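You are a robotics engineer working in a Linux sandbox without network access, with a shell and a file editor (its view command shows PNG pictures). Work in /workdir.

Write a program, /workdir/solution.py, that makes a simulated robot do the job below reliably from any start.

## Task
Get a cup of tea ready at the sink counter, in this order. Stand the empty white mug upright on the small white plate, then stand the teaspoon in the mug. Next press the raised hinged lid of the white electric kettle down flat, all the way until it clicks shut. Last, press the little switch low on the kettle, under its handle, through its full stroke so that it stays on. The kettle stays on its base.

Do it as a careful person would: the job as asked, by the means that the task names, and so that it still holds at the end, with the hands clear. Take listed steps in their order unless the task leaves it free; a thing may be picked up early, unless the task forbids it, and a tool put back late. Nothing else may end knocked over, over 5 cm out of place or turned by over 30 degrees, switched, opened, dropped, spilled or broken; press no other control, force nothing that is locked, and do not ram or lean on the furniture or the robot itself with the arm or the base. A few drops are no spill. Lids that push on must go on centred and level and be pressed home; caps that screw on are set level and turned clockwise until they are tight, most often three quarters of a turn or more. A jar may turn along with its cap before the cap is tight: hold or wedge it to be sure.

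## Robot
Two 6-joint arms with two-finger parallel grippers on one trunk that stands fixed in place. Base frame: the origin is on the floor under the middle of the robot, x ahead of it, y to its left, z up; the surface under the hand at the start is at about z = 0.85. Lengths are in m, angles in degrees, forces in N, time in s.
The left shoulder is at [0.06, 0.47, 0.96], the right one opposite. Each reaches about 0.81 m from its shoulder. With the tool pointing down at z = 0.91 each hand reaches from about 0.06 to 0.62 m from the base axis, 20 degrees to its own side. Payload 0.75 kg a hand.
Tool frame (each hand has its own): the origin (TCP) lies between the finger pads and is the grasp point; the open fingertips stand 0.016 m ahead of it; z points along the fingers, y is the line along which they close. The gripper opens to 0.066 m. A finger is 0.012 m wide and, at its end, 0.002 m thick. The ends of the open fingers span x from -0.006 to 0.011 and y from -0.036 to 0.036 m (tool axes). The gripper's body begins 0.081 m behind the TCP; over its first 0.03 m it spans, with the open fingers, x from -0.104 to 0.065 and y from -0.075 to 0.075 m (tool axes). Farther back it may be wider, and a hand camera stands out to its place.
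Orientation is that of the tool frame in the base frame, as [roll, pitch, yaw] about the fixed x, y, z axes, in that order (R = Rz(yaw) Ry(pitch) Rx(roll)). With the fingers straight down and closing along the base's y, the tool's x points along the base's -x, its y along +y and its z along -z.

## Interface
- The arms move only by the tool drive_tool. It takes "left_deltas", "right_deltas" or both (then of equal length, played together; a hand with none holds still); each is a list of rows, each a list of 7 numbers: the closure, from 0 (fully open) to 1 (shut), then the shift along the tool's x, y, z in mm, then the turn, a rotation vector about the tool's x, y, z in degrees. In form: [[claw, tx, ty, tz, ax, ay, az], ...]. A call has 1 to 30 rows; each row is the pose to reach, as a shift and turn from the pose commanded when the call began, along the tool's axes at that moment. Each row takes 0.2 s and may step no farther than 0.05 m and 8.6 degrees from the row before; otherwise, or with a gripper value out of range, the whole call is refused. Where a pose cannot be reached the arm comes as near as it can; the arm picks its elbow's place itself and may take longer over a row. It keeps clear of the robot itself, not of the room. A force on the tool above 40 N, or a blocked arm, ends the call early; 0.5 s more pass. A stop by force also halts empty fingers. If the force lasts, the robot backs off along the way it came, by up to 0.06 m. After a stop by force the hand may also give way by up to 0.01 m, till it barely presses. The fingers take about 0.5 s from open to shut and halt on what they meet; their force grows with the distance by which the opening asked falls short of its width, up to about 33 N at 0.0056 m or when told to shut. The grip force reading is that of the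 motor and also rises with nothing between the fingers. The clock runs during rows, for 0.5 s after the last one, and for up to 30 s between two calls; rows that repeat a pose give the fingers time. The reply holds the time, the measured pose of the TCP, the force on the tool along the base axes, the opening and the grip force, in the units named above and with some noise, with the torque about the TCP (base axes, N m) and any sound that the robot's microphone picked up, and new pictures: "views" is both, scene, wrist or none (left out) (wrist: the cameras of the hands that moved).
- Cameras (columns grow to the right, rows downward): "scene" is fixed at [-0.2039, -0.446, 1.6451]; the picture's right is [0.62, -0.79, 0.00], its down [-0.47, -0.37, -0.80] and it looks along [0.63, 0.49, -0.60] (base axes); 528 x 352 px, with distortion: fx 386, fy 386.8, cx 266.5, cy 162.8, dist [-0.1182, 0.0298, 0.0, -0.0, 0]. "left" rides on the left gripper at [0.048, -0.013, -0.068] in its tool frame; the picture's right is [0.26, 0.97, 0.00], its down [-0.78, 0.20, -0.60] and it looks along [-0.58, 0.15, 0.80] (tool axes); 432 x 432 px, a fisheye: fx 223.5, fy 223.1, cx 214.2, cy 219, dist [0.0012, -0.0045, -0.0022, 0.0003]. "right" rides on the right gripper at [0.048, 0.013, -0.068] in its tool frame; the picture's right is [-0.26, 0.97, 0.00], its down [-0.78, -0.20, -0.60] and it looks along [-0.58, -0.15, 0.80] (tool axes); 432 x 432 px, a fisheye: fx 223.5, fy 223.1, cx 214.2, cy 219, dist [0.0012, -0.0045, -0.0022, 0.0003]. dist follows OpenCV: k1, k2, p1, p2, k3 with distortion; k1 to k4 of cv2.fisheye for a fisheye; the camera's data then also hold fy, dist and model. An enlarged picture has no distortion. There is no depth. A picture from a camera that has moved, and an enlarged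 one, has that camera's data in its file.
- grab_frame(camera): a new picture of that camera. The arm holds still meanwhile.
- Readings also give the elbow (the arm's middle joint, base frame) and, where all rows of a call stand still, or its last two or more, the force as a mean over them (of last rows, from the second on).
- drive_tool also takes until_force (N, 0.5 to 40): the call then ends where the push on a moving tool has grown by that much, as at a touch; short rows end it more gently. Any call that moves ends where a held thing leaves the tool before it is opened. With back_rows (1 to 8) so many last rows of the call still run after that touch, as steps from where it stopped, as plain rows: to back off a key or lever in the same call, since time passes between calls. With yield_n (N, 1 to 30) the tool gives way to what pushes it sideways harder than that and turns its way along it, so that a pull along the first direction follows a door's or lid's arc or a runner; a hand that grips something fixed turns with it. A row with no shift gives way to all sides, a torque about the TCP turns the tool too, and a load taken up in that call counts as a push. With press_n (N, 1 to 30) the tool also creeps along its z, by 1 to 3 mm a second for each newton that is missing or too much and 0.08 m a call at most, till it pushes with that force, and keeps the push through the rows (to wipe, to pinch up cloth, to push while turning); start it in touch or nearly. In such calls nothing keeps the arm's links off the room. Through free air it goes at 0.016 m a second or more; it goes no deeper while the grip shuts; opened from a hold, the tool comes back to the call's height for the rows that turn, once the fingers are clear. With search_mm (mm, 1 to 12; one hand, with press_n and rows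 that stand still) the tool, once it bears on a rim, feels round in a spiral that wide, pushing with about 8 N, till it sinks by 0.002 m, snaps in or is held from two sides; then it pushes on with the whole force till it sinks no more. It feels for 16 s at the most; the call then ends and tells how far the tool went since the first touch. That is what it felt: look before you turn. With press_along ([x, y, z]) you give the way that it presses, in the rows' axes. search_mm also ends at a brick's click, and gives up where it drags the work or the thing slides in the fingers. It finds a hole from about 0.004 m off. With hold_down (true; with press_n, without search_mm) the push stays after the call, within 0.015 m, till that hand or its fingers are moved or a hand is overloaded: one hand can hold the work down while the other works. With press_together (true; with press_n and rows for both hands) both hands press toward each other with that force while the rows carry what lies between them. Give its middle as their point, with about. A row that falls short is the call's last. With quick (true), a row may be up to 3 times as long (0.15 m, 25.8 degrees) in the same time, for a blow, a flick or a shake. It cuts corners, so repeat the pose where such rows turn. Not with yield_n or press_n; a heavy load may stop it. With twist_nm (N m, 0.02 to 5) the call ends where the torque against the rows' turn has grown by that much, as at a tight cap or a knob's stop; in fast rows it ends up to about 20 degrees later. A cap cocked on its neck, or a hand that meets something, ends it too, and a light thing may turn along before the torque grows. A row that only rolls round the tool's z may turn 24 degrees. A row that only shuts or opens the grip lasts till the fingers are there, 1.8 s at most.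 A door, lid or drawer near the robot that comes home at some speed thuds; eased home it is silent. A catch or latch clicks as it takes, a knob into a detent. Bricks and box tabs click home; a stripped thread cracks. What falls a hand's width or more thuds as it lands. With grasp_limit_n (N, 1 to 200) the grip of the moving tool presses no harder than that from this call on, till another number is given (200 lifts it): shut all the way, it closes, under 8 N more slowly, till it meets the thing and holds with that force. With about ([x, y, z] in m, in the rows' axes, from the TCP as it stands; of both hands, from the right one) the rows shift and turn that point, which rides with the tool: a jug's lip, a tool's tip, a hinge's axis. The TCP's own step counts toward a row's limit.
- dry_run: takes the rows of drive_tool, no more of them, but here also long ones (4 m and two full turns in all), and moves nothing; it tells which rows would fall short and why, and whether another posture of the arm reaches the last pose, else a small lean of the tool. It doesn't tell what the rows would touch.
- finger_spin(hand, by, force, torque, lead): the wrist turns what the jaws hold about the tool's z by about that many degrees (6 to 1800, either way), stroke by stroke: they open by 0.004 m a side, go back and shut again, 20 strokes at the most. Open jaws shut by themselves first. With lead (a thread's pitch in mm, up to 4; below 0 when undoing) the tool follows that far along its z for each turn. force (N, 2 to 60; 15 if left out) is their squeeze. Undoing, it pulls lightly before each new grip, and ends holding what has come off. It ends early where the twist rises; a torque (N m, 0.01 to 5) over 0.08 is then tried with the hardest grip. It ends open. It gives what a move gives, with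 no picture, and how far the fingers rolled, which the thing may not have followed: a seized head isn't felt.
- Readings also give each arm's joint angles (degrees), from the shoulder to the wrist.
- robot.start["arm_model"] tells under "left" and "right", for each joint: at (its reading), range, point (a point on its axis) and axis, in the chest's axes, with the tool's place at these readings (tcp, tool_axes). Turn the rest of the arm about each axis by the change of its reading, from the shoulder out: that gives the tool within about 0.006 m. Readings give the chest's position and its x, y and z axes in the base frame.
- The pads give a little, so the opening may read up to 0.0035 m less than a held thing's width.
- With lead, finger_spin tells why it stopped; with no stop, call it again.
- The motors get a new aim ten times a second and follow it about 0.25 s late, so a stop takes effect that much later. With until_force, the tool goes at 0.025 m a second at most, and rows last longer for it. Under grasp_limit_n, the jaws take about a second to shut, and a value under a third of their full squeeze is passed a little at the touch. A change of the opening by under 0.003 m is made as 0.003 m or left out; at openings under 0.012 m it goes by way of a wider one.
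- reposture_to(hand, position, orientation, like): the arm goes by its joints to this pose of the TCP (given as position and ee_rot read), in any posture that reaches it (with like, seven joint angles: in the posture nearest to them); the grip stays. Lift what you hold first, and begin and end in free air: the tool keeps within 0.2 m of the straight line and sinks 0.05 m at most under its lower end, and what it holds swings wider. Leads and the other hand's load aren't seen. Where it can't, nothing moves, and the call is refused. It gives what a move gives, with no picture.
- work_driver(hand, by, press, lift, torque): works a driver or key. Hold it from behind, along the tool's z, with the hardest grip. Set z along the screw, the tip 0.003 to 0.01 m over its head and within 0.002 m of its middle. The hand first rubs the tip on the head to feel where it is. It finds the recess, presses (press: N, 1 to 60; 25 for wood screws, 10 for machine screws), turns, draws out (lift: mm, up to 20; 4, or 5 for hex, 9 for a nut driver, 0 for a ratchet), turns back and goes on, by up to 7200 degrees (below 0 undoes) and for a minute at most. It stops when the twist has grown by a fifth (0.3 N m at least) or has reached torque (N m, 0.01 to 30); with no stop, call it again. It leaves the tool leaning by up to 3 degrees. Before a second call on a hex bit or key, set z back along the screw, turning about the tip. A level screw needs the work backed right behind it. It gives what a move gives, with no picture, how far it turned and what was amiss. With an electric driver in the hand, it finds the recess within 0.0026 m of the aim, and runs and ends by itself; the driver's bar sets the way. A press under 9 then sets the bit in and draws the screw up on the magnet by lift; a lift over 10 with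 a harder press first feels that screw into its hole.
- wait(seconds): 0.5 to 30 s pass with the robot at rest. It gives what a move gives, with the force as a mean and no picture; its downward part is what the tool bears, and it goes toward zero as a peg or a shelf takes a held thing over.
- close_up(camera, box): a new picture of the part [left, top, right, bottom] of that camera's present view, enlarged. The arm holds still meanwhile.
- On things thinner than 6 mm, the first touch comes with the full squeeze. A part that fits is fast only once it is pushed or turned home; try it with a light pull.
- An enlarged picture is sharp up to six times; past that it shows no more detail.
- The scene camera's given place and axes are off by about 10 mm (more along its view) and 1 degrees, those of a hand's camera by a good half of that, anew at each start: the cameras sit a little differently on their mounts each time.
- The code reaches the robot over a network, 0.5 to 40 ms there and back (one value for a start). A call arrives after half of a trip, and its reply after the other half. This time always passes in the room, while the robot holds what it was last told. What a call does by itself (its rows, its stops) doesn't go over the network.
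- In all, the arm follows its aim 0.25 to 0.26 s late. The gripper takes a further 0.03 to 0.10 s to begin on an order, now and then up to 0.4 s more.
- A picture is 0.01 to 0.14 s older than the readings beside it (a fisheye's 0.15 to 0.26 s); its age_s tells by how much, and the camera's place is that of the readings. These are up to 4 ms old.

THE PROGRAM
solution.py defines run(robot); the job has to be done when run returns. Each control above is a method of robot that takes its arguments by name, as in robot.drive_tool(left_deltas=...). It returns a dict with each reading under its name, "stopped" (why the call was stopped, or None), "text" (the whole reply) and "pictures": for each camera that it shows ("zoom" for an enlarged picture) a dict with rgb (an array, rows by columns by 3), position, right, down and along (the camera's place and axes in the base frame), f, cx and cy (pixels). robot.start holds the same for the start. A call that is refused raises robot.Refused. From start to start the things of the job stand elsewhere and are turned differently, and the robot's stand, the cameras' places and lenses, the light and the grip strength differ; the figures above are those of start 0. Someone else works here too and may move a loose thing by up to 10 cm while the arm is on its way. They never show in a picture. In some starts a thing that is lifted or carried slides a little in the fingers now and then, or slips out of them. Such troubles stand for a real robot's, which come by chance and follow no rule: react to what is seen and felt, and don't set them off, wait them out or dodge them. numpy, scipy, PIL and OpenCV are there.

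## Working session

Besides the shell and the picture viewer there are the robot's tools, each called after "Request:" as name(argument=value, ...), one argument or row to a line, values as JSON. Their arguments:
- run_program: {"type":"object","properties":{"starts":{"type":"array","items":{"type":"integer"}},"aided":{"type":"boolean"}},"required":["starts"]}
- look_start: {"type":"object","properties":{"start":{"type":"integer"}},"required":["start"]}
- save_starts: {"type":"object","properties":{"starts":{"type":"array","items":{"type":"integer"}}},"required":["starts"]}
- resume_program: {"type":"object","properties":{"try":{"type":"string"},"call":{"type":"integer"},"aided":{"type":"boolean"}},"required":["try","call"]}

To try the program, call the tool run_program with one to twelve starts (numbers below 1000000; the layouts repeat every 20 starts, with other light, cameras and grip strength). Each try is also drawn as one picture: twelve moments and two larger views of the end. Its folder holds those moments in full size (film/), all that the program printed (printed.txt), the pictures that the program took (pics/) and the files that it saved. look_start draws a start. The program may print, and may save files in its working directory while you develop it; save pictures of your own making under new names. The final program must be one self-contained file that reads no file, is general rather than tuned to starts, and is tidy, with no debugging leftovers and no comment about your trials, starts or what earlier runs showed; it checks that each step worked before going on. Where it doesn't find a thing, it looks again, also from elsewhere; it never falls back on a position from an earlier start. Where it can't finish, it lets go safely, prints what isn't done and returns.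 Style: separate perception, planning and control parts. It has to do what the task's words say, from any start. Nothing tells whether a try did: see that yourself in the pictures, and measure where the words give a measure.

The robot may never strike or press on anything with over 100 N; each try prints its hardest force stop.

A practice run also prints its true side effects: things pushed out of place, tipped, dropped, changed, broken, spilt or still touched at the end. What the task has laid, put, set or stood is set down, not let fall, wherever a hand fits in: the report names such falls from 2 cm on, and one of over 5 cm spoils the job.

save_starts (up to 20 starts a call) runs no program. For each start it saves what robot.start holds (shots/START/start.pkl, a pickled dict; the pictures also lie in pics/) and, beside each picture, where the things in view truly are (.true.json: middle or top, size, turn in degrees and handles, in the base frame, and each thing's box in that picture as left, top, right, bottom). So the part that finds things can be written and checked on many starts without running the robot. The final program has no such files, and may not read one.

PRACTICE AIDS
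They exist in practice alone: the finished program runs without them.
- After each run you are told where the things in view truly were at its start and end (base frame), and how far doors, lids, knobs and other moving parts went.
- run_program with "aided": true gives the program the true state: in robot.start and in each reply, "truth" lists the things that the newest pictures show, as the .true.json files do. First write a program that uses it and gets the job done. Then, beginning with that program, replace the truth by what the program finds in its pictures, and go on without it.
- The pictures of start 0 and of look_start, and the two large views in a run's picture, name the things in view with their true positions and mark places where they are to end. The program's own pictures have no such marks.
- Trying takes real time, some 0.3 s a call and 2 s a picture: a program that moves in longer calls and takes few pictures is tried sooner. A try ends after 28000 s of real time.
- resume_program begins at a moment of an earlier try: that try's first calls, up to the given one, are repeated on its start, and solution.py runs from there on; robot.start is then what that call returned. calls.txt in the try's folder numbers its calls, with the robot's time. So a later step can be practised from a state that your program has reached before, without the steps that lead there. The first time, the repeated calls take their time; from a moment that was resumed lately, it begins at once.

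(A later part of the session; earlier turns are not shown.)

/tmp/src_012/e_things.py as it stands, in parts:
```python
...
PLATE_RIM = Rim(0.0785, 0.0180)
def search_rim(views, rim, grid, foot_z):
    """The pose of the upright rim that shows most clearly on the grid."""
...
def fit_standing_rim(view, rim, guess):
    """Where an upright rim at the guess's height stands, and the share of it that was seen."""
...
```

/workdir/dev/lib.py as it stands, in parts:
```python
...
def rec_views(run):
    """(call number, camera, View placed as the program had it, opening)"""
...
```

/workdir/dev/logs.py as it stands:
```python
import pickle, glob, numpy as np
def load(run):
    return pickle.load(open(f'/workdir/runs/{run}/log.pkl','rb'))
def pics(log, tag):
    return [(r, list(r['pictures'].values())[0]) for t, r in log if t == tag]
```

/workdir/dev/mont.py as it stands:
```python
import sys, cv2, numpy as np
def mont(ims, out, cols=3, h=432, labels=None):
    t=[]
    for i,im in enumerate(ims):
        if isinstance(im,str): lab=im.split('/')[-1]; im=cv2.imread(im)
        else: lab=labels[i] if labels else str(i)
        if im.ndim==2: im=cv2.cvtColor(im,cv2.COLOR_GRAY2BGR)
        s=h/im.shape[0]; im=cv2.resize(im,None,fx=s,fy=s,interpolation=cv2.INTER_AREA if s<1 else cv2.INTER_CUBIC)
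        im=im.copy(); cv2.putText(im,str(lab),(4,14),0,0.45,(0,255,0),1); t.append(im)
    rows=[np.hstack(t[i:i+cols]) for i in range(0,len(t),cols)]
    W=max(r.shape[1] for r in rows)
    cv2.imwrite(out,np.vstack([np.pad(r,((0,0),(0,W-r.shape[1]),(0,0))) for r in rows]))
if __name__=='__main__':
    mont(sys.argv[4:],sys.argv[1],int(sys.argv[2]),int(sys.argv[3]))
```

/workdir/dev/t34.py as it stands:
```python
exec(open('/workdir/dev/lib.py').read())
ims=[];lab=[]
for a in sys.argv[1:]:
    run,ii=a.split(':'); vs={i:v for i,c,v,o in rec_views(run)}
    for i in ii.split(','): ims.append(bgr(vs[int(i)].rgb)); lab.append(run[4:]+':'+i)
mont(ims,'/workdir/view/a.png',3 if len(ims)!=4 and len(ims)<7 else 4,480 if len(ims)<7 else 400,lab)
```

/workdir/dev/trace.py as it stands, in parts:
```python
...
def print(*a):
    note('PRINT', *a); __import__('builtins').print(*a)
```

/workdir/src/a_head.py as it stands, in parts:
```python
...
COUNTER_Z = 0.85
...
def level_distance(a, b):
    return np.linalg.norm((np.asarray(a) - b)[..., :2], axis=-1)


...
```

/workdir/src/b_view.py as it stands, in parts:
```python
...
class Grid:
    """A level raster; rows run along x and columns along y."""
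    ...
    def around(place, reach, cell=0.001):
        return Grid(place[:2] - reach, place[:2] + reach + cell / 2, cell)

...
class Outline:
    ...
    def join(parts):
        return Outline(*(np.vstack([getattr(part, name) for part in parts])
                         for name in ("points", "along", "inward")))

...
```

View /workdir/view/a.png

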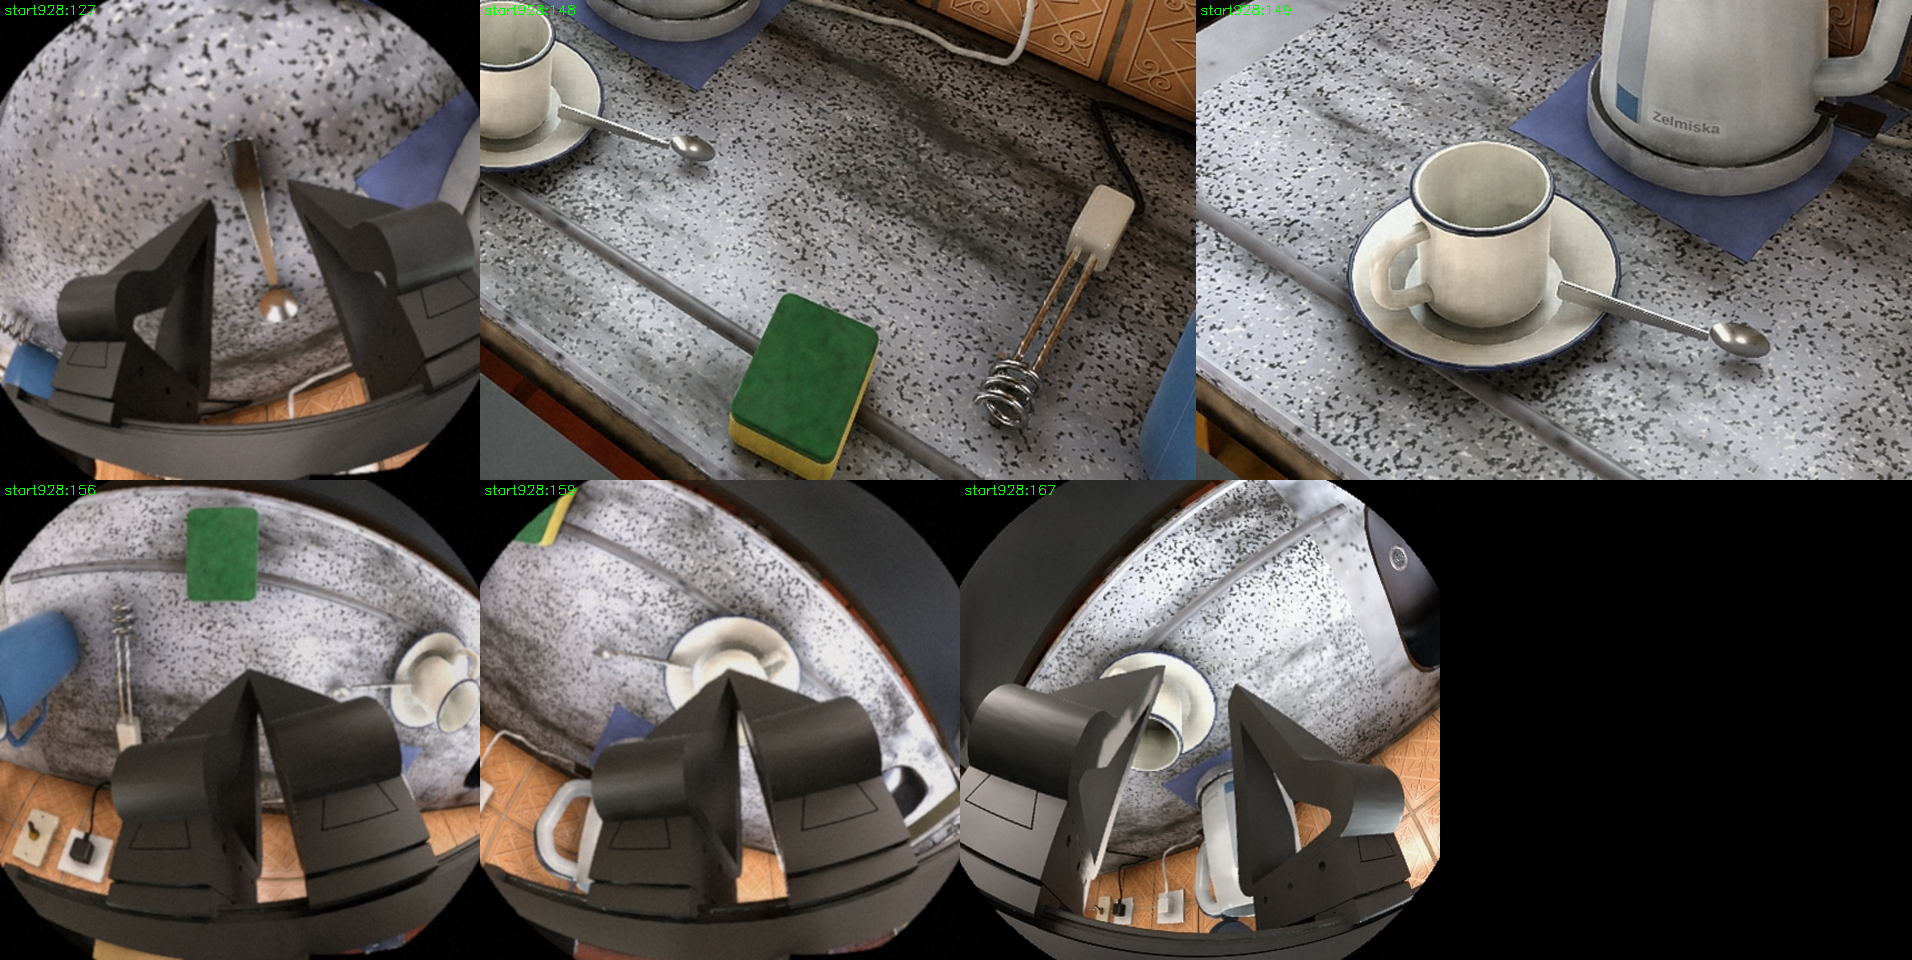

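```bash
cd /workdir && cut -c1-200 runs/017_start916/notes.txt | sed -n '/> stand_spoon/,$p' | grep -v 'match [01].[0-9][0-9] \[[-0-9]*, [-0-9]*, 0, 0, 0' ; cat src/c_map.py src/n_room.py src/m_kin.py
```

```text
[90] > stand_spoon_in_mug
[90] > stand_mug_on_plate
[90]     match -0.04 [11, -10, 10, -13, -12, 6]
[90] find_standing_spoon None
[90]     match 2.04 [0, 0, 0, 0, 0, -1]
[90] refind_spoon P[411.3, -253.4, 850.0]h11z[0.0, 0.0, 1.0]
[90] pick right m0.80 skew 0 pitch 0 [34.0, 14.0, 110.0, -0.0, 56.0, 23.0]
[94]   sight r 333 [0, -2, 1, 2, 3, -2] tip [372, -264, 914] open 66.0
[94] refind_spoon P[411.1, -252.2, 850.0]h12z[0.0, 0.0, 1.0]
[100]   sight r 233 [0, 0, 0, 0, 0, 0] tip [372, -260, 885] open 66.0
[100] refind_spoon P[412.3, -251.9, 850.0]h13z[0.0, 0.0, 1.0]
[105]   sight r 94 [0, 0, 0, 0, 0, 0] tip [371, -261, 859] open 34.0
[111] press 4.8 2.6/6 0.1/6 -0.7/16 -0.8/20
[118]   sight r 234 [-3, -5, -2, 0, 0, 0] tip [362, -94, 970] open 11.9
[118]   rim mug  [0.96]
[118] find_mug Mug[359.0, -30.8, 856.0] 310.0
[130] press 112.8 110.3/6 108.0/5 107.7/4 105.7/4 105.6/6
[137]   rim plate [356.4, -29.7, 850.0] [0.25, 0.81, 0.81]
[137]   rim mug  [0.98, 0.98, 1.0]
[137] find_mug Mug[358.3, -29.3, 856.0] 310.0
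[137] > stand_mug_on_plate
[137]     match -0.07 [11, -11, 11, -13, -12, 9]
[137] find_standing_spoon None
[137] refind_spoon None
[137] find_spoon None
[140]   sight r 465 [7, 3, 1, 0, -1, 0] tip [343, -351, 1036] open 29.9
[140]     match 0.03 [0, -2, 1, -6, 2, -6]
[140] find_standing_spoon None
[140] refind_spoon None
[140] find_spoon None
[143]   sight r 457 [-1, -3, 3, 0, 0, 0] tip [293, -127, 1034] open 29.9
[143]     match 0.00 [-25, -10, -3, 0, 0, 102]
[143] find_standing_spoon None
[143] refind_spoon None
[143] find_spoon None
[151]   sight l 302 [7, -4, 2, 0, 0, 0] tip [338, 220, 1030] open 30.3
[151]     match 0.00 [10, 6, 1, 0, 0, 45]
[151] find_standing_spoon None
[151] refind_spoon None
[151] find_spoon None
[154]   sight l 383 [0, 1, 3, 0, 0, 0] tip [293, 53, 1030] open 30.3
[154]     match 0.01 [-31, 14, -10, 14, -3, -108]
[154] find_standing_spoon None
[154] refind_spoon None
[154] find_spoon None
[156] PRINT Not done, because the spoon was not found: standing the spoon in the mug; shutting the kettle's lid; switching the kettle on; making sure of mug and spoon
[156] > withdraw
[156] > let_go
# ======================================================================================
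# Perception: the counter's map, and a camera's pose on it
# ======================================================================================

MAP_GRID = Grid((0.24, -0.56), (0.72, 0.40), 0.00125)
MAP_MIDDLE = np.array([0.45, -0.05, COUNTER_Z])
PATCH = 28


def speckle(colours, shown):
    """The fine pattern of a rectified picture, evened out in contrast."""
    mask = shown.astype(np.float32)
    grey = np.log(colours.mean(axis=2) + 20)
    fine = masked_blur(grey, mask, 0.8) - masked_blur(grey, mask, 3.5)
    return mask * fine / np.sqrt(masked_blur(fine**2, mask, 7.0) + 0.015**2)


@dataclass(frozen=True)
class Sighting:
    """A hand camera's view, put right, with its pixels that were matched to map points."""
    view: View
    pixels: np.ndarray
    points: np.ndarray


class CounterMap:
    """The counter from above, made of the fixed camera's close-ups."""

    def __init__(self, tiles):
        self.tiles = tiles
        self.points = MAP_GRID.points()
        self.pattern = speckle(*rectify(tiles, self.points))

    def _matches(self, view, search, stride):
        colours, shown = rectify([view], self.points)
        away = np.linalg.norm(self.points - view.pose.p, axis=-1)
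        shown &= away**2 / max(view.pose.p[2] - COUNTER_Z, 0.01) / view.focal[0] < 0.0035
        pattern = speckle(colours, shown)
        whole = cv2.erode(shown.astype(np.uint8), np.ones((PATCH, PATCH)), anchor=(0, 0),
                          borderValue=0)
        reach = int(search / MAP_GRID.cell)
        found = []
        for i, j in stride * np.argwhere(whole[::stride, ::stride]):
            top, left = max(i - reach, 0), max(j - reach, 0)
            window = self.pattern[top:i + PATCH + reach, left:j + PATCH + reach]
            score = cv2.matchTemplate(window, pattern[i:i + PATCH, j:j + PATCH],
                                      cv2.TM_CCOEFF_NORMED)
            a, b = np.unravel_index(score.argmax(), score.shape)
            if score[a, b] > 0.35 and 0 < a < score.shape[0] - 1 and 0 < b < score.shape[1] - 1:
                found.append([i, j, top + a + peak_offset(*score[a - 1:a + 2, b]),
                              left + b + peak_offset(*score[a, b - 1:b + 2])])
        found = np.reshape(found, (-1, 4)) + (PATCH - 1) / 2
        return MAP_GRID.place(found[:, :2]), MAP_GRID.place(found[:, 2:])

    def locate(self, view):
        """The Sighting of a view whose pose is roughly known, or None."""
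        guess = view.pose
        for search, stride, tolerance in ((0.075, 14, 0.004), (0.012, 14, 0.002),
                                          (0.005, 10, 0.001)):
            seen, mapped = self._matches(view, search, stride)
            if len(seen) < 10:
                return None
            _, agree = cv2.findHomography(1000 * seen[:, :2], 1000 * mapped[:, :2], cv2.RANSAC,
                                          1000 * tolerance, maxIters=5000)
            if agree is None or agree.sum() < 10:
                return None
            agree = agree.ravel() > 0
            pixels, points = view.project(seen[agree]), mapped[agree]

            def misfit(step):
                moved = view.at(guess.nudged(step))
                return np.r_[(moved.project(points) - pixels).ravel() / 0.7,
                             step[:3] / 0.01, step[3:] / 3.0]

            step = least_squares(misfit, guess.step_to(view.pose), loss="soft_l1",
                                 x_scale=[0.003] * 3 + [1.0] * 3).x
            view = view.at(guess.nudged(step))
        plausible = np.linalg.norm(step[:3]) < 0.08 and np.linalg.norm(step[3:]) < 15
        return Sighting(view, pixels, points) if plausible and len(points) >= 45 else None


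def level_scene(scene_pose, given_pose, sightings, read_poses):
    """The fixed camera's pose that agrees best with the hands' sightings.

    scene_pose is the pose that the map was made with, given_pose the one the robot tells,
    and read_poses are the hand cameras' poses as the arms read them.
    """
    picks = [np.linspace(0, len(s.points) - 1, 80).astype(int) for s in sightings]
    local = [(s.points[k] - scene_pose.p) @ scene_pose.R for s, k in zip(sightings, picks)]

    def misfit(x):
        steps = x.reshape(-1, 6)
        scene = given_pose.nudged(steps[0])
        out = [steps[0, :3] / 0.010, steps[0, 3:] / 0.8]
        for sighting, pick, rays, read, step in zip(sightings, picks, local, read_poses, steps[1:]):
            rays = rays @ scene.R.T
            points = scene.p + rays * ((COUNTER_Z - scene.p[2]) / rays[:, 2:])
            pose = read.nudged(step)
            fingers = [0.0, 0.0, 0.085]
            out += [(sighting.view.at(pose).project(points) - sighting.pixels[pick]).ravel() / 0.3,
                    (pose.apply(fingers) - read.apply(fingers)) / 0.007, step[3:] / 4.0]
        return np.concatenate(out)

    start = [given_pose.step_to(scene_pose)]
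    start += [read.step_to(s.view.pose) for s, read in zip(sightings, read_poses)]
    best = least_squares(misfit, np.concatenate(start), loss="soft_l1", x_scale="jac").x
    return given_pose.nudged(best[:6])


# ======================================================================================
# Planning: keeping clear of things
# ======================================================================================


@dataclass(frozen=True)
class Block:
    """An upright obstacle: a box, widened by radius. The fingers may meet a touched one."""
    middle: tuple
    top: float
    radius: float = 0.0
    half: tuple = (0.0, 0.0)
    bottom: float = 0.0
    touched: bool = False

    def distance(self, points):
        off = np.abs(points[:, :2] - np.asarray(self.middle)[:2]) - self.half
        beside = (np.linalg.norm(np.maximum(off, 0), axis=1) + np.minimum(off.max(axis=1), 0)
                  - self.radius)
        above = np.maximum(points[:, 2] - self.top, self.bottom - points[:, 2])
        return (np.hypot(np.maximum(beside, 0), np.maximum(above, 0))
                + np.minimum(np.maximum(beside, above), 0))


COUNTER = Block((0.6, 0.0), COUNTER_Z, half=(0.38, 2.0), touched=True)
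WALL = Block((1.195, 0.0), 3.0, half=(0.5, 2.0))
WINDOW_FRAME = Block((1.155, 0.0), 3.0, half=(0.5, 2.0), bottom=1.12)
TAP = Block((0.7, 0.5), 1.22, half=(0.2, 0.12), bottom=0.98)

HAND_BALLS = np.array([[0, -0.055, -0.098, 0.028], [0, 0, -0.098, 0.030], [0, 0.055, -0.098, 0.028],
                       [0.048, 0, -0.082, 0.024], [-0.085, 0, -0.108, 0.034],
                       [-0.045, 0, -0.135, 0.026], [0, 0, -0.145, 0.040], [0, 0, -0.195, 0.045]])
FINGER_BALLS = np.array([[0.0057, 0.001, 0.011, 0.005], [0.004, 0.006, -0.008, 0.011],
                         [0.002, 0.014, -0.034, 0.019], [0.0, 0.016, -0.060, 0.026]])


def room_blocks(jug_flank):
    """The room, with the jug and all to the right of it as one block."""
    flank = -0.48 if jug_flank is None else jug_flank + 0.015
    return [COUNTER, WALL, WINDOW_FRAME, TAP, Block((0.65, flank - 1.0), 1.01, half=(0.32, 1.0))]


def kettle_blocks(kettle, lid=LID_OPEN, touched=False):
    blocks = [Block(kettle.p, COUNTER_Z + 0.12, KETTLE_BASE_RADIUS - 0.004),
              Block(kettle.p, COUNTER_Z + 0.22, 0.070),
              Block(kettle.apply([0.105, 0, 0]), COUNTER_Z + 0.205, 0.026),
              Block(kettle.apply([-0.075, 0, 0]), COUNTER_Z + 0.225, 0.016, bottom=COUNTER_Z + 0.17),
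              Block(kettle.apply([-0.012, 0, 0]), COUNTER_Z + 0.243, 0.014)]
    if lid > 15:
        blocks.append(Block(kettle.apply([0.05, 0, 0]), COUNTER_Z + 0.312, 0.052,
                            bottom=COUNTER_Z + 0.21))
    return [replace(block, touched=touched) for block in blocks]


def mug_blocks(mug, touched=False):
    top = mug.foot[2] + MUG_HEIGHT
    if mug.handle is None:
        handle = Block(mug.foot, top - 0.006, 0.078, touched=touched)
    else:
        handle = Block(mug.foot + 0.06 * level(mug.handle), top - 0.006, 0.018, touched=touched)
    return [Block(mug.foot, top, MUG_RADIUS + 0.002, touched=touched), handle]


def plate_block(plate):
    return Block(plate, plate[2] + PLATE_HEIGHT, PLATE_RADIUS)


def spoon_balls(spoon):
    return np.column_stack([spoon.apply([[x, 0, 0.003] for x in (-0.05, -0.015, 0.02, 0.046)]),
                            [0.016, 0.016, 0.016, 0.018]])


def spoon_blocks(spoon):
    return [Block(ball[:2], ball[2] + 0.012, ball[3]) for ball in spoon_balls(spoon)]


def clearance(side, q, blocks, opening=0.035, load=()):
    """The least gap between the blocks and the arm at joint angles q, with a load of balls."""
    elbow, wrist, tool = arm_frames(side, q)
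    fingers = FINGER_BALLS + [0, opening / 2, 0, 0]
    balls = np.vstack([fingers, fingers * [1, -1, 1, 1], HAND_BALLS, *load])
    middles = np.vstack([tool.apply(balls[:, :3]), np.linspace(wrist, elbow, 7)[1:]])
    radii = np.r_[balls[:, 3], np.full(6, 0.04)]
    return min((block.distance(middles) - radii)[2 * len(fingers) * block.touched:].min()
               for block in blocks)


def merit(side, pose, blocks):
    """How well the arm can take this pose: under 0 it cannot, 1 is with ease."""
    q = joints_for(side, pose)
    room = joint_room(q) / 15
    if room < 0:
        return room
    return min(room, (clearance(side, q, blocks) - 0.004) / 0.025, 1.0)


def path_merit(side, poses, blocks):
    """The merit of a path's worst pose; under 0 if the arm would have to flip on it."""
    steps = np.abs(np.diff([joints_for(side, pose) for pose in poses], axis=0))
    return -1.0 if steps.max() > 45 else min(merit(side, pose, blocks) for pose in poses)


def route_clearance(side, route, blocks, *hand):
    return min(clearance(side, q, blocks, *hand) for a, b in zip(route, route[1:])
               for q in np.linspace(a, b, max(14, int(np.abs(b - a).max() / 8))))


def plan_route(side, start, goal, blocks, *hand):
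    """Joint angles to swing through from start to goal, the goal included, or None."""
    def lifted(q, shift):
        pose = tool_pose(side, q)
        back = unit((SHOULDER[side] - pose.p) * [1, 1, 0])
        moved = joints_for(side, pose.shifted(shift[0] * back + shift[1] * UP))
        return moved if np.abs(moved - q).max() < 90 and joint_room(moved) > -5 else q

    def gap(route):
        return route_clearance(side, [start] + route, blocks, *hand)

    wanted = min(0.03, 0.9 * clearance(side, start, blocks, *hand),
                 0.9 * clearance(side, goal, blocks, *hand))
    routes = [[goal]]
    for shift in ((0.04, 0.03), (0.05, 0.09), (0.12, 0.06), (0.12, 0.15)):
        first, last = lifted(start, shift), lifted(goal, shift)
        routes += [[last, goal], [first, goal], [first, last, goal]]
    routes.append([first, np.r_[first[0], HOME[1:]], np.r_[last[0], HOME[1:]], last, goal])
    for route in routes:
        if gap(route) >= wanted - 0.001:
            return route
    best = max(routes, key=gap)
    return best if gap(best) > min(0.008, wanted - 0.005) else None


# ======================================================================================
# Planning: the arm's kinematics
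# ======================================================================================

SHOULDER = {"left": np.array([0.06, 0.47, 0.96]), "right": np.array([0.06, -0.47, 0.96])}
UPPER_ARM = np.array([0.06, 0.0, 0.30])
FOREARM, WRIST_TO_TCP = 0.30, 0.20
JOINT_LOW = np.array([-170.0, -100.0, 28.0, -168.0, 15.0, -170.0])
JOINT_HIGH = np.array([170.0, 66.0, 170.0, 168.0, 122.0, 170.0])
HOME = np.array([0.0, -19.0, 90.0, 0.0, 108.0, 0.0])
OUTWARD = {"left": 1, "right": -1}


def euler(order, angles):
    return Rotation.from_euler(order, angles, degrees=True).as_matrix()


def arm_frames(side, q):
    """The elbow, the wrist and the tool's pose at joint angles q."""
    elbow = SHOULDER[side] + euler("ZY", q[:2]) @ UPPER_ARM
    forearm = euler("ZY", [q[0], q[1] + q[2]])
    wrist = elbow + FOREARM * forearm[:, 2]
    axes = forearm @ euler("ZYZ", q[3:])
    return elbow, wrist, Pose(wrist + WRIST_TO_TCP * axes[:, 2], axes)


def tool_pose(side, q):
    return arm_frames(side, q)[2]


def joints_for(side, pose):
    """Joint angles for a pose of the tool; the elbow is straight if that is too far."""
    wrist = pose.p - WRIST_TO_TCP * pose.R[:, 2] - SHOULDER[side]
    upper = np.linalg.norm(UPPER_ARM)
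    crank = np.arctan2(UPPER_ARM[0], UPPER_ARM[2])
    bend = np.arccos(np.clip((wrist @ wrist - upper**2 - FOREARM**2) / (2 * upper * FOREARM), -1, 1))
    lean = (np.arctan2(np.hypot(wrist[0], wrist[1]), wrist[2])
            - np.arctan2(FOREARM * np.sin(bend), upper + FOREARM * np.cos(bend)))
    q = [heading_of(wrist), np.degrees(lean - crank), np.degrees(bend + crank)]
    m = euler("ZY", [q[0], q[1] + q[2]]).T @ pose.R
    return np.r_[q, np.degrees([np.arctan2(m[1, 2], m[0, 2]), np.arccos(np.clip(m[2, 2], -1, 1)),
                                np.arctan2(m[2, 1], -m[2, 0])])]


def joint_room(q):
    """Degrees left to the nearest limit of a joint."""
    return float(np.minimum(q - JOINT_LOW, JOINT_HIGH - q).min())


def tilted(heading, tilt, roll=0.0):
    """Tool axes whose fingers point down, swung by tilt towards heading; unrolled, the
    hand's camera is on the side that faces away from the heading."""
    return euler("ZYZ", [heading, 180.0 - tilt, roll])


def tip_pose(tip, axes):
    """The tool's pose that has the middle of the fingertips at tip."""
    return Pose(tip - axes @ FINGERTIP, axes)
```

```bash
cd /workdir && rm -f view/a.png && python dev/t34.py 017_start916:136,137,140,143,151,154; cat dev/t35.py; cat dev/rec.py; cat dev/ed.py
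```

```text
exec(open('/workdir/dev/lib.py').read())
def cases():
  for run in sorted(glob.glob('/workdir/runs/010*')):
    run=run.split('/')[-1]; vs={i:v for i,c,v,o in rec_views(run)}; ks=kept(run,'inmug'); yield run,vs[ks[-1][0]],Mug(ks[-1][1][0])
  for run in sorted(glob.glob('/workdir/runs/011*')):
    notes=open(run+'/notes.txt').read().split('\n'); run=run.split('/')[-1]; vs={i:v for i,c,v,o in rec_views(run)}
    for l in notes:
        if 'find_mug Mug' in l: foot=np.array(eval(l.split('Mug')[1].split(']')[0]+']'))/1000
        if 'find_standing' in l:
            i=int(l[1:].split(']')[0])
            if i<200: yield run,vs[i],Mug(foot)
if __name__=='__main__':
  _bm=best_match; L=[]
  def best_match(*a,**k):
    o=_bm(*a,**k); L.append(o); return o
  ims=[];lab=[]
  for run,v,m in cases():
    find_standing_spoon([v],m); s,P=L[-1]; im=bgr(v.rgb)
    x=np.linspace(-.0625,.024,20); w=np.interp(x,*SPOON_HANDLE)
    for sg in (1,-1): draw(im,v.project(P.apply(np.c_[x,sg*w,0*x+.003])),r=2,col=(0,0,255))
    c=v.project(m.rim).astype(int); ims.append(im[max(c[1]-220,0):c[1]+140,c[0]-170:c[0]+170]); lab.append(run[4:]+' %.2f'%s)
  mont(ims,'/workdir/view/a.png',5,300,lab)
# ---- dev recorder (not part of the final program)
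import pickle as _pk, traceback as _tb, builtins as _bi
class _Rec:
    def __init__(s, robot): s._r = robot; s.start = robot.start; s.Refused = robot.Refused; s.log = []
    def __getattr__(s, name):
        f = getattr(s._r, name)
        def g(**kw):
            rep = f(**kw); s.log.append((name, kw, rep)); return rep
        return g
_LOG = []
def note(*a):
    _LOG.append('[%d] ' % len(_REC.log) + ' '.join(str(np.round(x, 4).tolist()) if isinstance(x, (np.ndarray, float, np.floating)) else str(x) for x in a))
def keep(name, *a):
    _KEEP.append((name, len(_REC.log), [(x.p, x.R) if isinstance(x, Pose) else x for x in a]))
_KEEP = []
_run = run
def run(robot):
    global _REC
    _REC = _Rec(robot); del _LOG[:]; del _KEEP[:]
    try: _run(_REC)
    except Exception: print(_tb.format_exc()[-900:])
    finally:
        open('notes.txt', 'w').write('\n'.join(_LOG) + '\n')
        _pk.dump((robot.start, _REC.log, _KEEP), open('rec.pkl', 'wb'))
def edit(f,*pairs):
    f='/workdir/'+f; t=open(f).read()
    for a,b in pairs:
        assert a in t,(f,a); t=t.replace(a,b)
    open(f,'w').write(t)
def between(f,a,b,new):
    f='/workdir/'+f; t=open(f).read(); i=t.index(a); j=t.index(b,i+1) if b else len(t); open(f,'w').write(t[:i]+new+t[j:])
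```

View /workdir/view/a.png

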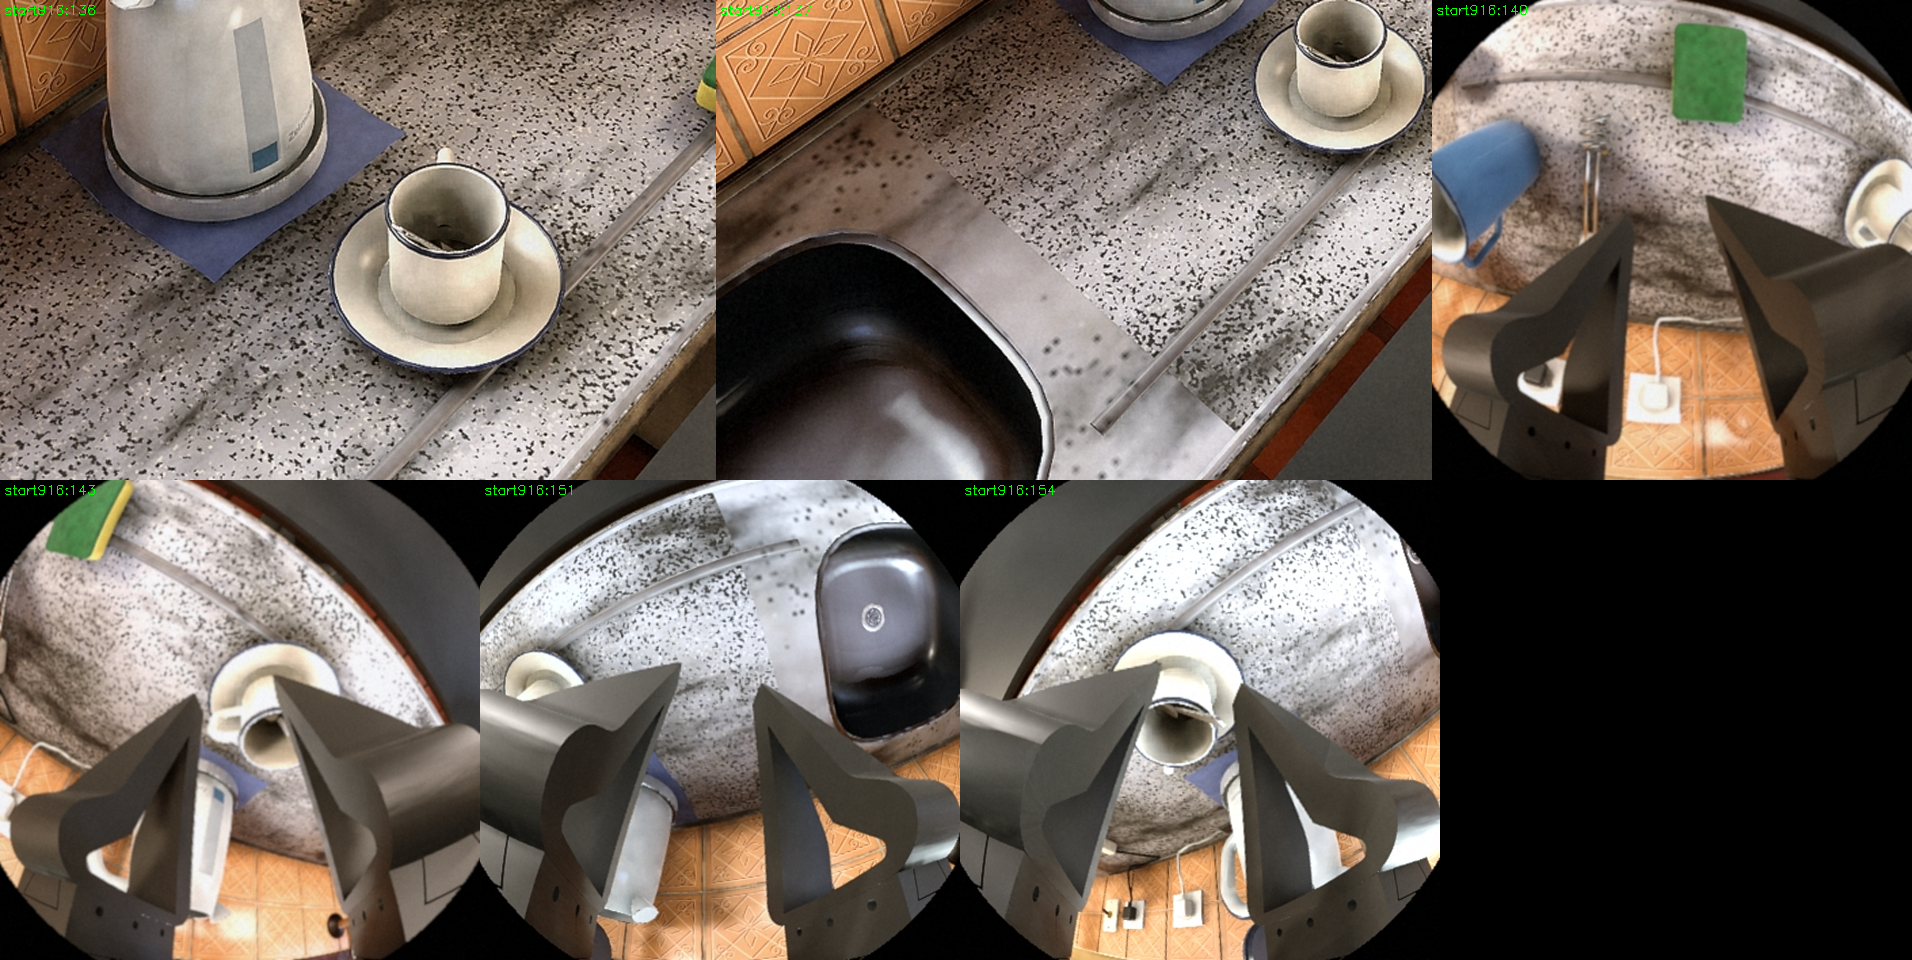

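```bash
cd /workdir && python - <<'E'
import glob,re
for f in sorted(glob.glob('runs/01[0-7]_*/notes.txt')):
    out=[]
    for l in open(f):
        m=re.match(r'\[(\d+)\] held .*moved (\[.*\]|None)',l)
        if m:
            v=eval(m.group(2))
            if v is None: out.append(m.group(1)+':None')
            elif max(map(abs,v[:3]))>2.5 or max(map(abs,v[3:]))>4.5: out.append(m.group(1)+':'+str(v))
            else: out.append('.')
    print(f.split('/')[1],' '.join(out))
E
cat dev/t14.py | head -60; cat src/d_fingers.py | head -50
```

```text
010_start1 47:[-5.0, 0.3, 3.5, -1.2, -2.5, 0.0] . .
010_start10 58:[6.0, 2.7, 1.1, -0.7, 0.4, 0.0] 101:[7.8, 2.0, 5.8, 5.4, 1.1, -0.0] . . . . .
010_start15 62:[0.1, 0.3, 3.9, -1.6, 1.7, -0.0] . . . . .
010_start19 50:[-4.2, 3.4, 4.5, -4.2, -5.0, 0.0] . . . . .
010_start3 52:[2.8, -0.2, 2.1, -1.8, 2.0, 0.0] . .
010_start4 46:[-0.2, 0.8, 4.2, -2.9, -0.2, -0.0] . .
010_start7 49:[1.0, -1.9, 4.6, -3.6, -0.7, -0.0] . .
010_start8 . . .
011_start1 47:[-5.2, 1.0, 2.5, -2.5, -3.3, 0.0] . .
011_start10 56:[5.0, 1.7, 1.3, -0.2, -0.9, 0.0] . . . . .
011_start15 . 87:[-1.3, -4.1, 2.4, 1.7, -0.9, -0.0] . .
011_start19 55:[-2.7, 5.3, 4.5, -4.1, -5.7, 0.0] . . . . .
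012_start10 58:[6.0, 2.3, 1.1, -2.3, 0.2, -0.0] . . . . .
012_start11 51:[-2.8, -4.9, 3.2, -7.4, -7.0, 0.0] . .
012_start12 . . .
012_start19 56:[-3.9, 6.7, 4.7, -5.0, -6.3, -0.0] . . . . .
012_start2 47:[1.6, -2.2, 3.0, -2.3, 2.9, 0.0] . . 105:[2.3, 3.1, 2.2, -0.1, -2.2, 0.0] . .
012_start9 47:[-9.7, 1.8, 1.1, -2.9, -5.4, 0.0] . .
013_start20 . . .
013_start26 . . .
013_start33 . . .
013_start34 . . .
013_start36 . . .
013_start37 . . . 118:[-0.4, 3.0, 0.8, 0.6, -1.1, 0.0] . .
013_start38 . . .
013_start9 50:[1.7, -2.2, 4.7, -3.9, 4.1, -0.0] . .
017_start34 . . .
017_start908 . . .
017_start916 54:[-2.6, -1.7, -2.0, -0.3, -1.3, 0.0] . .
017_start928 79:[-3.2, 1.5, -0.2, -2.2, -5.6, 0.0] . .
017_start938 . . .
017_start950 . . . 128:[3.2, 2.0, -15.7, -2.5, 6.3, -0.0] . .
exec(open('/workdir/dev/lib.py').read())
def layout(n):
    T={}
    for f in glob.glob(f'/workdir/shots/{n}/pics/*.true.json'):
        j=json.load(open(f)); j=j if isinstance(j,list) else j.get('things',j); T.update({t['name']:t for t in j})
    m=T['white mug']; mug=Mug((np.array(m['centre'])-0.0193*level(float(m['yaw'])))*[1,1,0]+.85*UP,float(m['yaw']))
    plate=np.array(T['small enamel plate']['centre'])*[1,1,0]+.85*UP
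    K=Pose(np.array(T['kettle lid']['pivot'])-turn([0,0,-80])@LID_HINGE,turn([0,0,-80]))
    s=T['teaspoon']; return mug,plate,K,Pose(np.array(s['centre'])*[1,1,0]+.85*UP,turn([0,0,s['yaw']]))
def job_for(n):
    mug,plate,K,sp=layout(n); J=Job.__new__(Job); J.room=room_blocks(K.p[1]-.48); J.kettle=K; J.plate=plate; J.mug=mug; J.spoon=sp; J.lid=LID_OPEN; return J
if __name__=='__main__':
  for n in range(20):
    J=job_for(n); mug=J.mug; m=plan_mug_onto_plate(J.mug,J.plate,J.blocks(without='mug'))
    d='none' if m is None else f"{m.side[0]} m {m.merit:.2f} relay {level_distance(m.target,J.plate):.2f}"
    J.mug=Mug(J.plate+PLATE_FLOOR*UP,None)
    try: p=J.plan_spoon()
    except Trouble as t: print(n,t); continue
    held=spoon_in_hand(p.pose); q=joints_for(p.side,p.pose.shifted(.04*UP)); w,a=plan_spoon_axes(p.side,held,J.mug,J.blocks('mug','spoon'),q[5]); g=joints_for(p.side,spoon_path(a,held,J.mug)[0].shifted(.02*UP))
    B=J.blocks(without='spoon'); q2=np.r_[q[:5],g[5]]; c=route_clearance(p.side,[q,q2],B,.012,spoon_balls(held)); r=plan_route(p.side,q2 if c>.015 else q,g,B,.012,spoon_balls(held))
    print(n,J.plate[:2],d,'|',p.side[0],'%.2f skew %.0f pitch %.0f'%(p.merit,wrap(heading_of(np.cross(p.pose.R[:,1],UP))-heading_of(J.spoon.R[:,0])),angle_between(p.pose.R[:,2],-UP)),round(q[5]),'| %.2f'%w,g.round(),'roll clear %.0f'%(1000*c),r and len(r))
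# ======================================================================================
# Perception: the fingers in the hand's own camera
# ======================================================================================

FULL_OPENING = 0.066
FINGERTIP = np.array([0.0057, 0.0, 0.016])
FINGER_WINDOW = [(0.0045, 0.0185), (-0.0145, 0.0717), (0.0130, 0.0593), (0.0100, 0.0717)]


def finger_edges(opening, side):
    """Corners (back inner, front inner, front outer) of a fingertip and its edges' runs."""
    y = side * opening / 2
    corners = np.array([[0.0008, y, 0.016], [0.0106, y, 0.016], [0.0106, y + side * 0.0022, 0.016]])
    runs = np.array([[-0.358, side * 0.098, -1], [0.204, side * 0.098, -1], [0.204, side * 0.42, -1]])
    return corners, runs


def finger_outline(opening):
    """The edges of both fingers, and of the window in each finger's inner face."""
    parts = []
    for side in (1, -1):
        (back, front, outer), runs = finger_edges(opening, side)
        apex, heel, kink, toe = ([x, side * (opening / 2 + 0.098 * depth), 0.016 - depth]
                                 for x, depth in FINGER_WINDOW)
        parts += [Outline.line(back, back + 0.062 * runs[0], [1, 0, 0], 28),
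                  Outline.line(outer, outer + 0.025 * runs[2], [-1, 0, 0], 18),
                  Outline.line(back, front, [0, 0, -1], 5),
                  Outline.line(apex, heel, [-1, 0, 0], 20),
                  Outline.line(apex, kink, [1, 0, 0], 20),
                  Outline.line(heel, toe, [0, 0, -1], 10)]
    return Outline.join(parts)


def finger_mask(view, mount, opening, grow=5):
    """1 where the fingers cover the picture of a camera with this pose on the tool."""
    mask = np.zeros(view.rgb.shape[:2], np.uint8)
    share = np.linspace(0, 1, 12)[:, None, None]
    for side in (1, -1):
        corners, runs = finger_edges(opening, side)
        wedge = corners + share * runs * [[0.085], [0.06], [0.06]]
        knuckle = [(x, side * (opening / 2 + y), z) for y in (0.006, 0.016, 0.026) for x, z in
                   ((0.020, -0.040), (0.027, -0.043), (0.033, -0.052), (0.03, -0.07), (-0.03, -0.07))]
        for part in (wedge, knuckle):
            pixels = view.at(mount).project(np.reshape(part, (-1, 3))).round().astype(np.int32)
            cv2.fillConvexPoly(mask, cv2.convexHull(pixels), 1)
    return cv2.dilate(mask, np.ones((2 * grow + 1, 2 * grow + 1))).astype(np.float32)


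def likely_mounts(colours, view, outline, count):
    """Shifts of the view's camera that lay the outline on edges, the likeliest first."""
```

```bash
cd /workdir && python - <<'E'
import json,glob,pickle
for f in glob.glob('shots/3/pics/*scene*.true.json'):
    j=json.load(open(f)); j=j if isinstance(j,list) else j.get('things',j)
    for t in j:
        if t['name'] in('teaspoon','white mug','small enamel plate','sponge'): print(t)
E
cat dev/mk.sh; cat dev/slips.py; sed -n 50,95p src/d_fingers.py; cat src/f_kettle.py | head -30
```

```text
{'name': 'white mug', 'centre': [0.522, 0.111, 0.889], 'size': [0.117, 0.078, 0.078], 'yaw': -12.0, 'tilt': 0, 'foot_top_z': [0.85, 0.928], 'handles': [[0.572, 0.1, 0.894]], 'box': [258, 126, 291, 157]}
{'name': 'small enamel plate', 'centre': [0.356, -0.017, 0.859], 'size': [0.16, 0.16, 0.019], 'yaw': 127.0, 'tilt': 0, 'foot_top_z': [0.85, 0.869], 'box': [218, 166, 267, 208]}
{'name': 'teaspoon', 'centre': [0.449, -0.365, 0.853], 'size': [0.125, 0.023, 0.007], 'yaw': -61.0, 'tilt': 0, 'foot_top_z': [0.85, 0.857], 'box': [301, 261, 328, 284]}
{'name': 'sponge', 'centre': [0.281, -0.379, 0.87], 'corners': [[0.322, -0.343, 0.861], [0.231, -0.357, 0.878], [0.24, -0.416, 0.879], [0.331, -0.402, 0.862]], 'top_z': 0.89, 'box': [238, 273, 277, 310]}
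#!/bin/bash
cd /workdir; cat src/*.py "$@" dev/trace.py dev/rec.py > solution.py; python -m py_compile solution.py && python -m pyflakes solution.py 2>/dev/null | head
exec(open('/workdir/dev/lib.py').read())
for run in sys.argv[1:]:
    s,log,k=rec(run); g=None
    for i,(n,kw,r) in enumerate(log,1):
        if 'grasp_limit_n' in kw: side='left' if 'left_deltas' in kw else 'right'; g=(i,r['time'],np.array(r[side+'_position']))
        if r.get('stopped') and 'left the tool' in r['stopped']:
            print(run,i,side,'after %.1f s'%(r['time']-g[1]),'moved',np.round(1000*(r[side+'_position']-g[2])),r['stopped'][:18],r.get('heard'),[ (t['name'],t['centre'],t['yaw'],t.get('tilt')) for t in r.get('truth') or [] if t['name'] in('teaspoon','white mug')])
    """Shifts of the view's camera that lay the outline on edges, the likeliest first."""
    _, normals = outline.in_view(view)
    span = np.arange(-0.0168, 0.0169, 0.0014)
    shifts = np.stack(np.meshgrid(span, span, 1.6 * span), axis=-1) @ view.pose.R.T
    soft, scores = blur(colours, 1.6), []
    for layer in shifts:
        pixels = view.project(outline.points - layer[..., None, :])
        change = sample(soft, pixels + 3 * normals) - sample(soft, pixels - 3 * normals)
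        change = np.linalg.norm(ndimage.uniform_filter1d(change, 5, axis=2), axis=-1)
        scores.append((np.minimum(change, 0.3) * view.shows(pixels)).mean(axis=-1))
    scores = np.array(scores)
    peaks = scores == ndimage.maximum_filter(scores, 3)
    return shifts[peaks][np.argsort(-scores[peaks])[:count]]


def fit_mount(colours, view, outline, shift):
    """(share of the outline that agrees, step of the camera) of a fit that begins at shift."""
    step = np.r_[shift, 0, 0, 0]

    def misfit(x):
        off = ((view.at(view.pose.nudged(x)).project(outline.points) - edges) * normals).sum(axis=1)
        return np.r_[damped(off[clear] / 0.5), x[:3] / 0.007, x[3:] / 0.5]

    for reach in (5, 4, 3, 3):
        pixels, normals = outline.in_view(view.at(view.pose.nudged(step)))
        edges, change = strongest_change(colours, pixels, normals, reach)
        shown = view.shows(pixels, 6)
        clear = shown & (change > 0.05)
        step = least_squares(misfit, step, x_scale=[0.001] * 3 + [0.3] * 3, ftol=1e-4).x
    agree = (np.abs(misfit(step)[:-6]) < damped(1.6)).sum()
    return agree / max(shown.sum(), 0.8 * len(shown)), step


def calibrate_mount(views, opening, given):
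    """The hand camera's true pose on the tool, from the fingers in its views, or None."""
    outline, fits = finger_outline(opening), []
    for view in views:
        colours, view = blur(np.log(view.rgb + 15), 0.6), replace(view, pose=given, hidden=None)
        fits += [fit_mount(colours, view, outline, shift)
                 for shift in likely_mounts(colours, view, outline, 4)]
    _, best = max(fits, key=lambda fit: fit[0])
    steps = [step for share, step in fits
             if share > 0.7 and np.linalg.norm(step[:3] - best[:3]) < 0.002]
    return given.nudged(np.mean(steps, axis=0)) if steps else None


# ======================================================================================
# Perception: the kettle. Its frame stands under its middle, with x towards the handle.
# ======================================================================================

KETTLE_HEIGHTS = [0.024, 0.060, 0.110, 0.160, 0.210]
KETTLE_RADII = [0.0760, 0.0760, 0.0715, 0.0660, 0.0570]
KETTLE_BASE_RADIUS = 0.0845
KETTLE_MOUTH = Rim(0.0526, 0.214)
KETTLE_HANDLE = [(0.070, 0.195), (0.090, 0.196), (0.108, 0.182), (0.120, 0.156), (0.116, 0.119),
                 (0.110, 0.083), (0.099, 0.070), (0.086, 0.065)]
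LID_HINGE = np.array([0.0592, 0.0, 0.215])
LID_OPEN = 82.0
SWITCH_HINGE = np.array([0.0653, 0.0, 0.039])
SWITCH_STROKE = 14.0


def lid_frame(kettle, angle):
    """The lid's frame: on its hinge, and as the kettle's when it is shut."""
    return kettle @ Pose(LID_HINGE, turn([0, angle, 0]))


def switch_frame(kettle, angle):
    return kettle @ Pose(SWITCH_HINGE, turn([0, angle, 0]))


def kettle_body_edges(eye):
    """The flanks and the near halves of the base and the mouth, seen from eye."""
    z = np.linspace(0.035, 0.20, 24)
    radius = np.interp(z, KETTLE_HEIGHTS, KETTLE_RADII)
    slope = np.gradient(radius, z)
```

```bash
cd /workdir && cat > dev/t61.py <<'E'
exec(open('/workdir/dev/lib.py').read())
import re
for f in sorted(glob.glob('/workdir/runs/01[237]_*/notes.txt')):
    run=f.split('/')[-2]; vs={i:(c,v) for i,c,v,o in rec_views(run)}; out=[]; plate=None
    for l in open(f):
        m=re.match(r'\[(\d+)\]   rim plate (\[.*?\])',l)
        if m: plate=np.array(eval(m.group(2)))/1000
        m=re.match(r'\[(\d+)\] held P',l)
        if m:
            i=int(m.group(1))
            for k in (i,i+1):
                if k in vs and (k==i or vs[k][0]=='scene'):
                    v=vs[k][1]; g=search_rim([v],PLATE_RIM,Grid.around(plate,.2,.00125),COUNTER_Z); mid,s=fit_standing_rim(v,PLATE_RIM,g)
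                    out.append('%s%.0f/%.2f'%(vs[k][0][0],1000*level_distance(mid,plate),s))
    print(run,' '.join(out))
E
python dev/t61.py
```

```text
012_start10 l2/0.33 l1/1.00 s0/1.00 l1/1.00 s0/1.00 r128/0.00 r46/0.00 s0/0.57 r1/0.59 s1/0.48
012_start11 l250/0.00 l1/0.60 s0/0.82 l1/0.60 s0/0.80
012_start12 l2/0.44 l2/0.54 s1/0.78 l51/0.98 s1/0.81
012_start19 l0/0.94 l1/1.02 s0/1.00 l1/0.79 s0/1.00 r91/0.22 r18/0.00 s0/0.50 r17/1.00 s1/0.52
012_start2 l90/0.12 l1/0.62 s0/1.00 l204/0.92 s0/1.00 r0/0.94 r17/0.00 s0/0.52 r0/0.65 s0/0.43
012_start9 l1/0.68 l0/0.72 s0/0.78 l0/0.73 s0/0.76
013_start20 l1/0.50 l59/0.00 s1/0.73 l48/0.98 s0/0.77
013_start26 l1/0.77 l1/0.66 s0/0.77 l56/0.94 s0/0.78
013_start33 l1/0.35 l1/0.56 s0/0.81 l1/0.57 s0/0.83
013_start34 l3/0.42 l55/1.02 s0/0.81 l57/1.02 s0/0.81
013_start36 l170/0.08 l1/0.51 s1/0.76 l66/0.00 s1/0.84
013_start37 l211/0.01 l190/0.94 s0/1.00 l6/0.81 s0/1.00 r145/0.17 r3/0.66 s0/0.82 r66/0.98 s0/0.79
013_start38 l1/1.00 l0/0.55 s0/0.75 l0/0.60 s0/0.75
013_start9 l1/0.58 l0/0.70 s0/0.75 l0/0.68 s0/0.75
017_start34 l2/0.46 l57/0.00 s0/0.81 l59/1.04 s0/0.80
017_start908 l219/0.00 l1/0.62 s0/0.82 l50/1.00 s0/0.82
017_start916 l173/0.19 l65/0.00 s0/0.58 l62/0.00 s0/0.62
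017_start928 l75/0.27 l50/0.86 s0/0.75 l50/0.96 s0/0.82
017_start938 l1/1.00 l0/0.59 s0/0.66 l1/0.63 s0/0.62
017_start950 l186/0.05 l3/1.00 s0/1.00 l3/1.00 s0/1.00 r148/0.00 r5/0.63 s5/0.39 r5/0.61 s5/0.38
```

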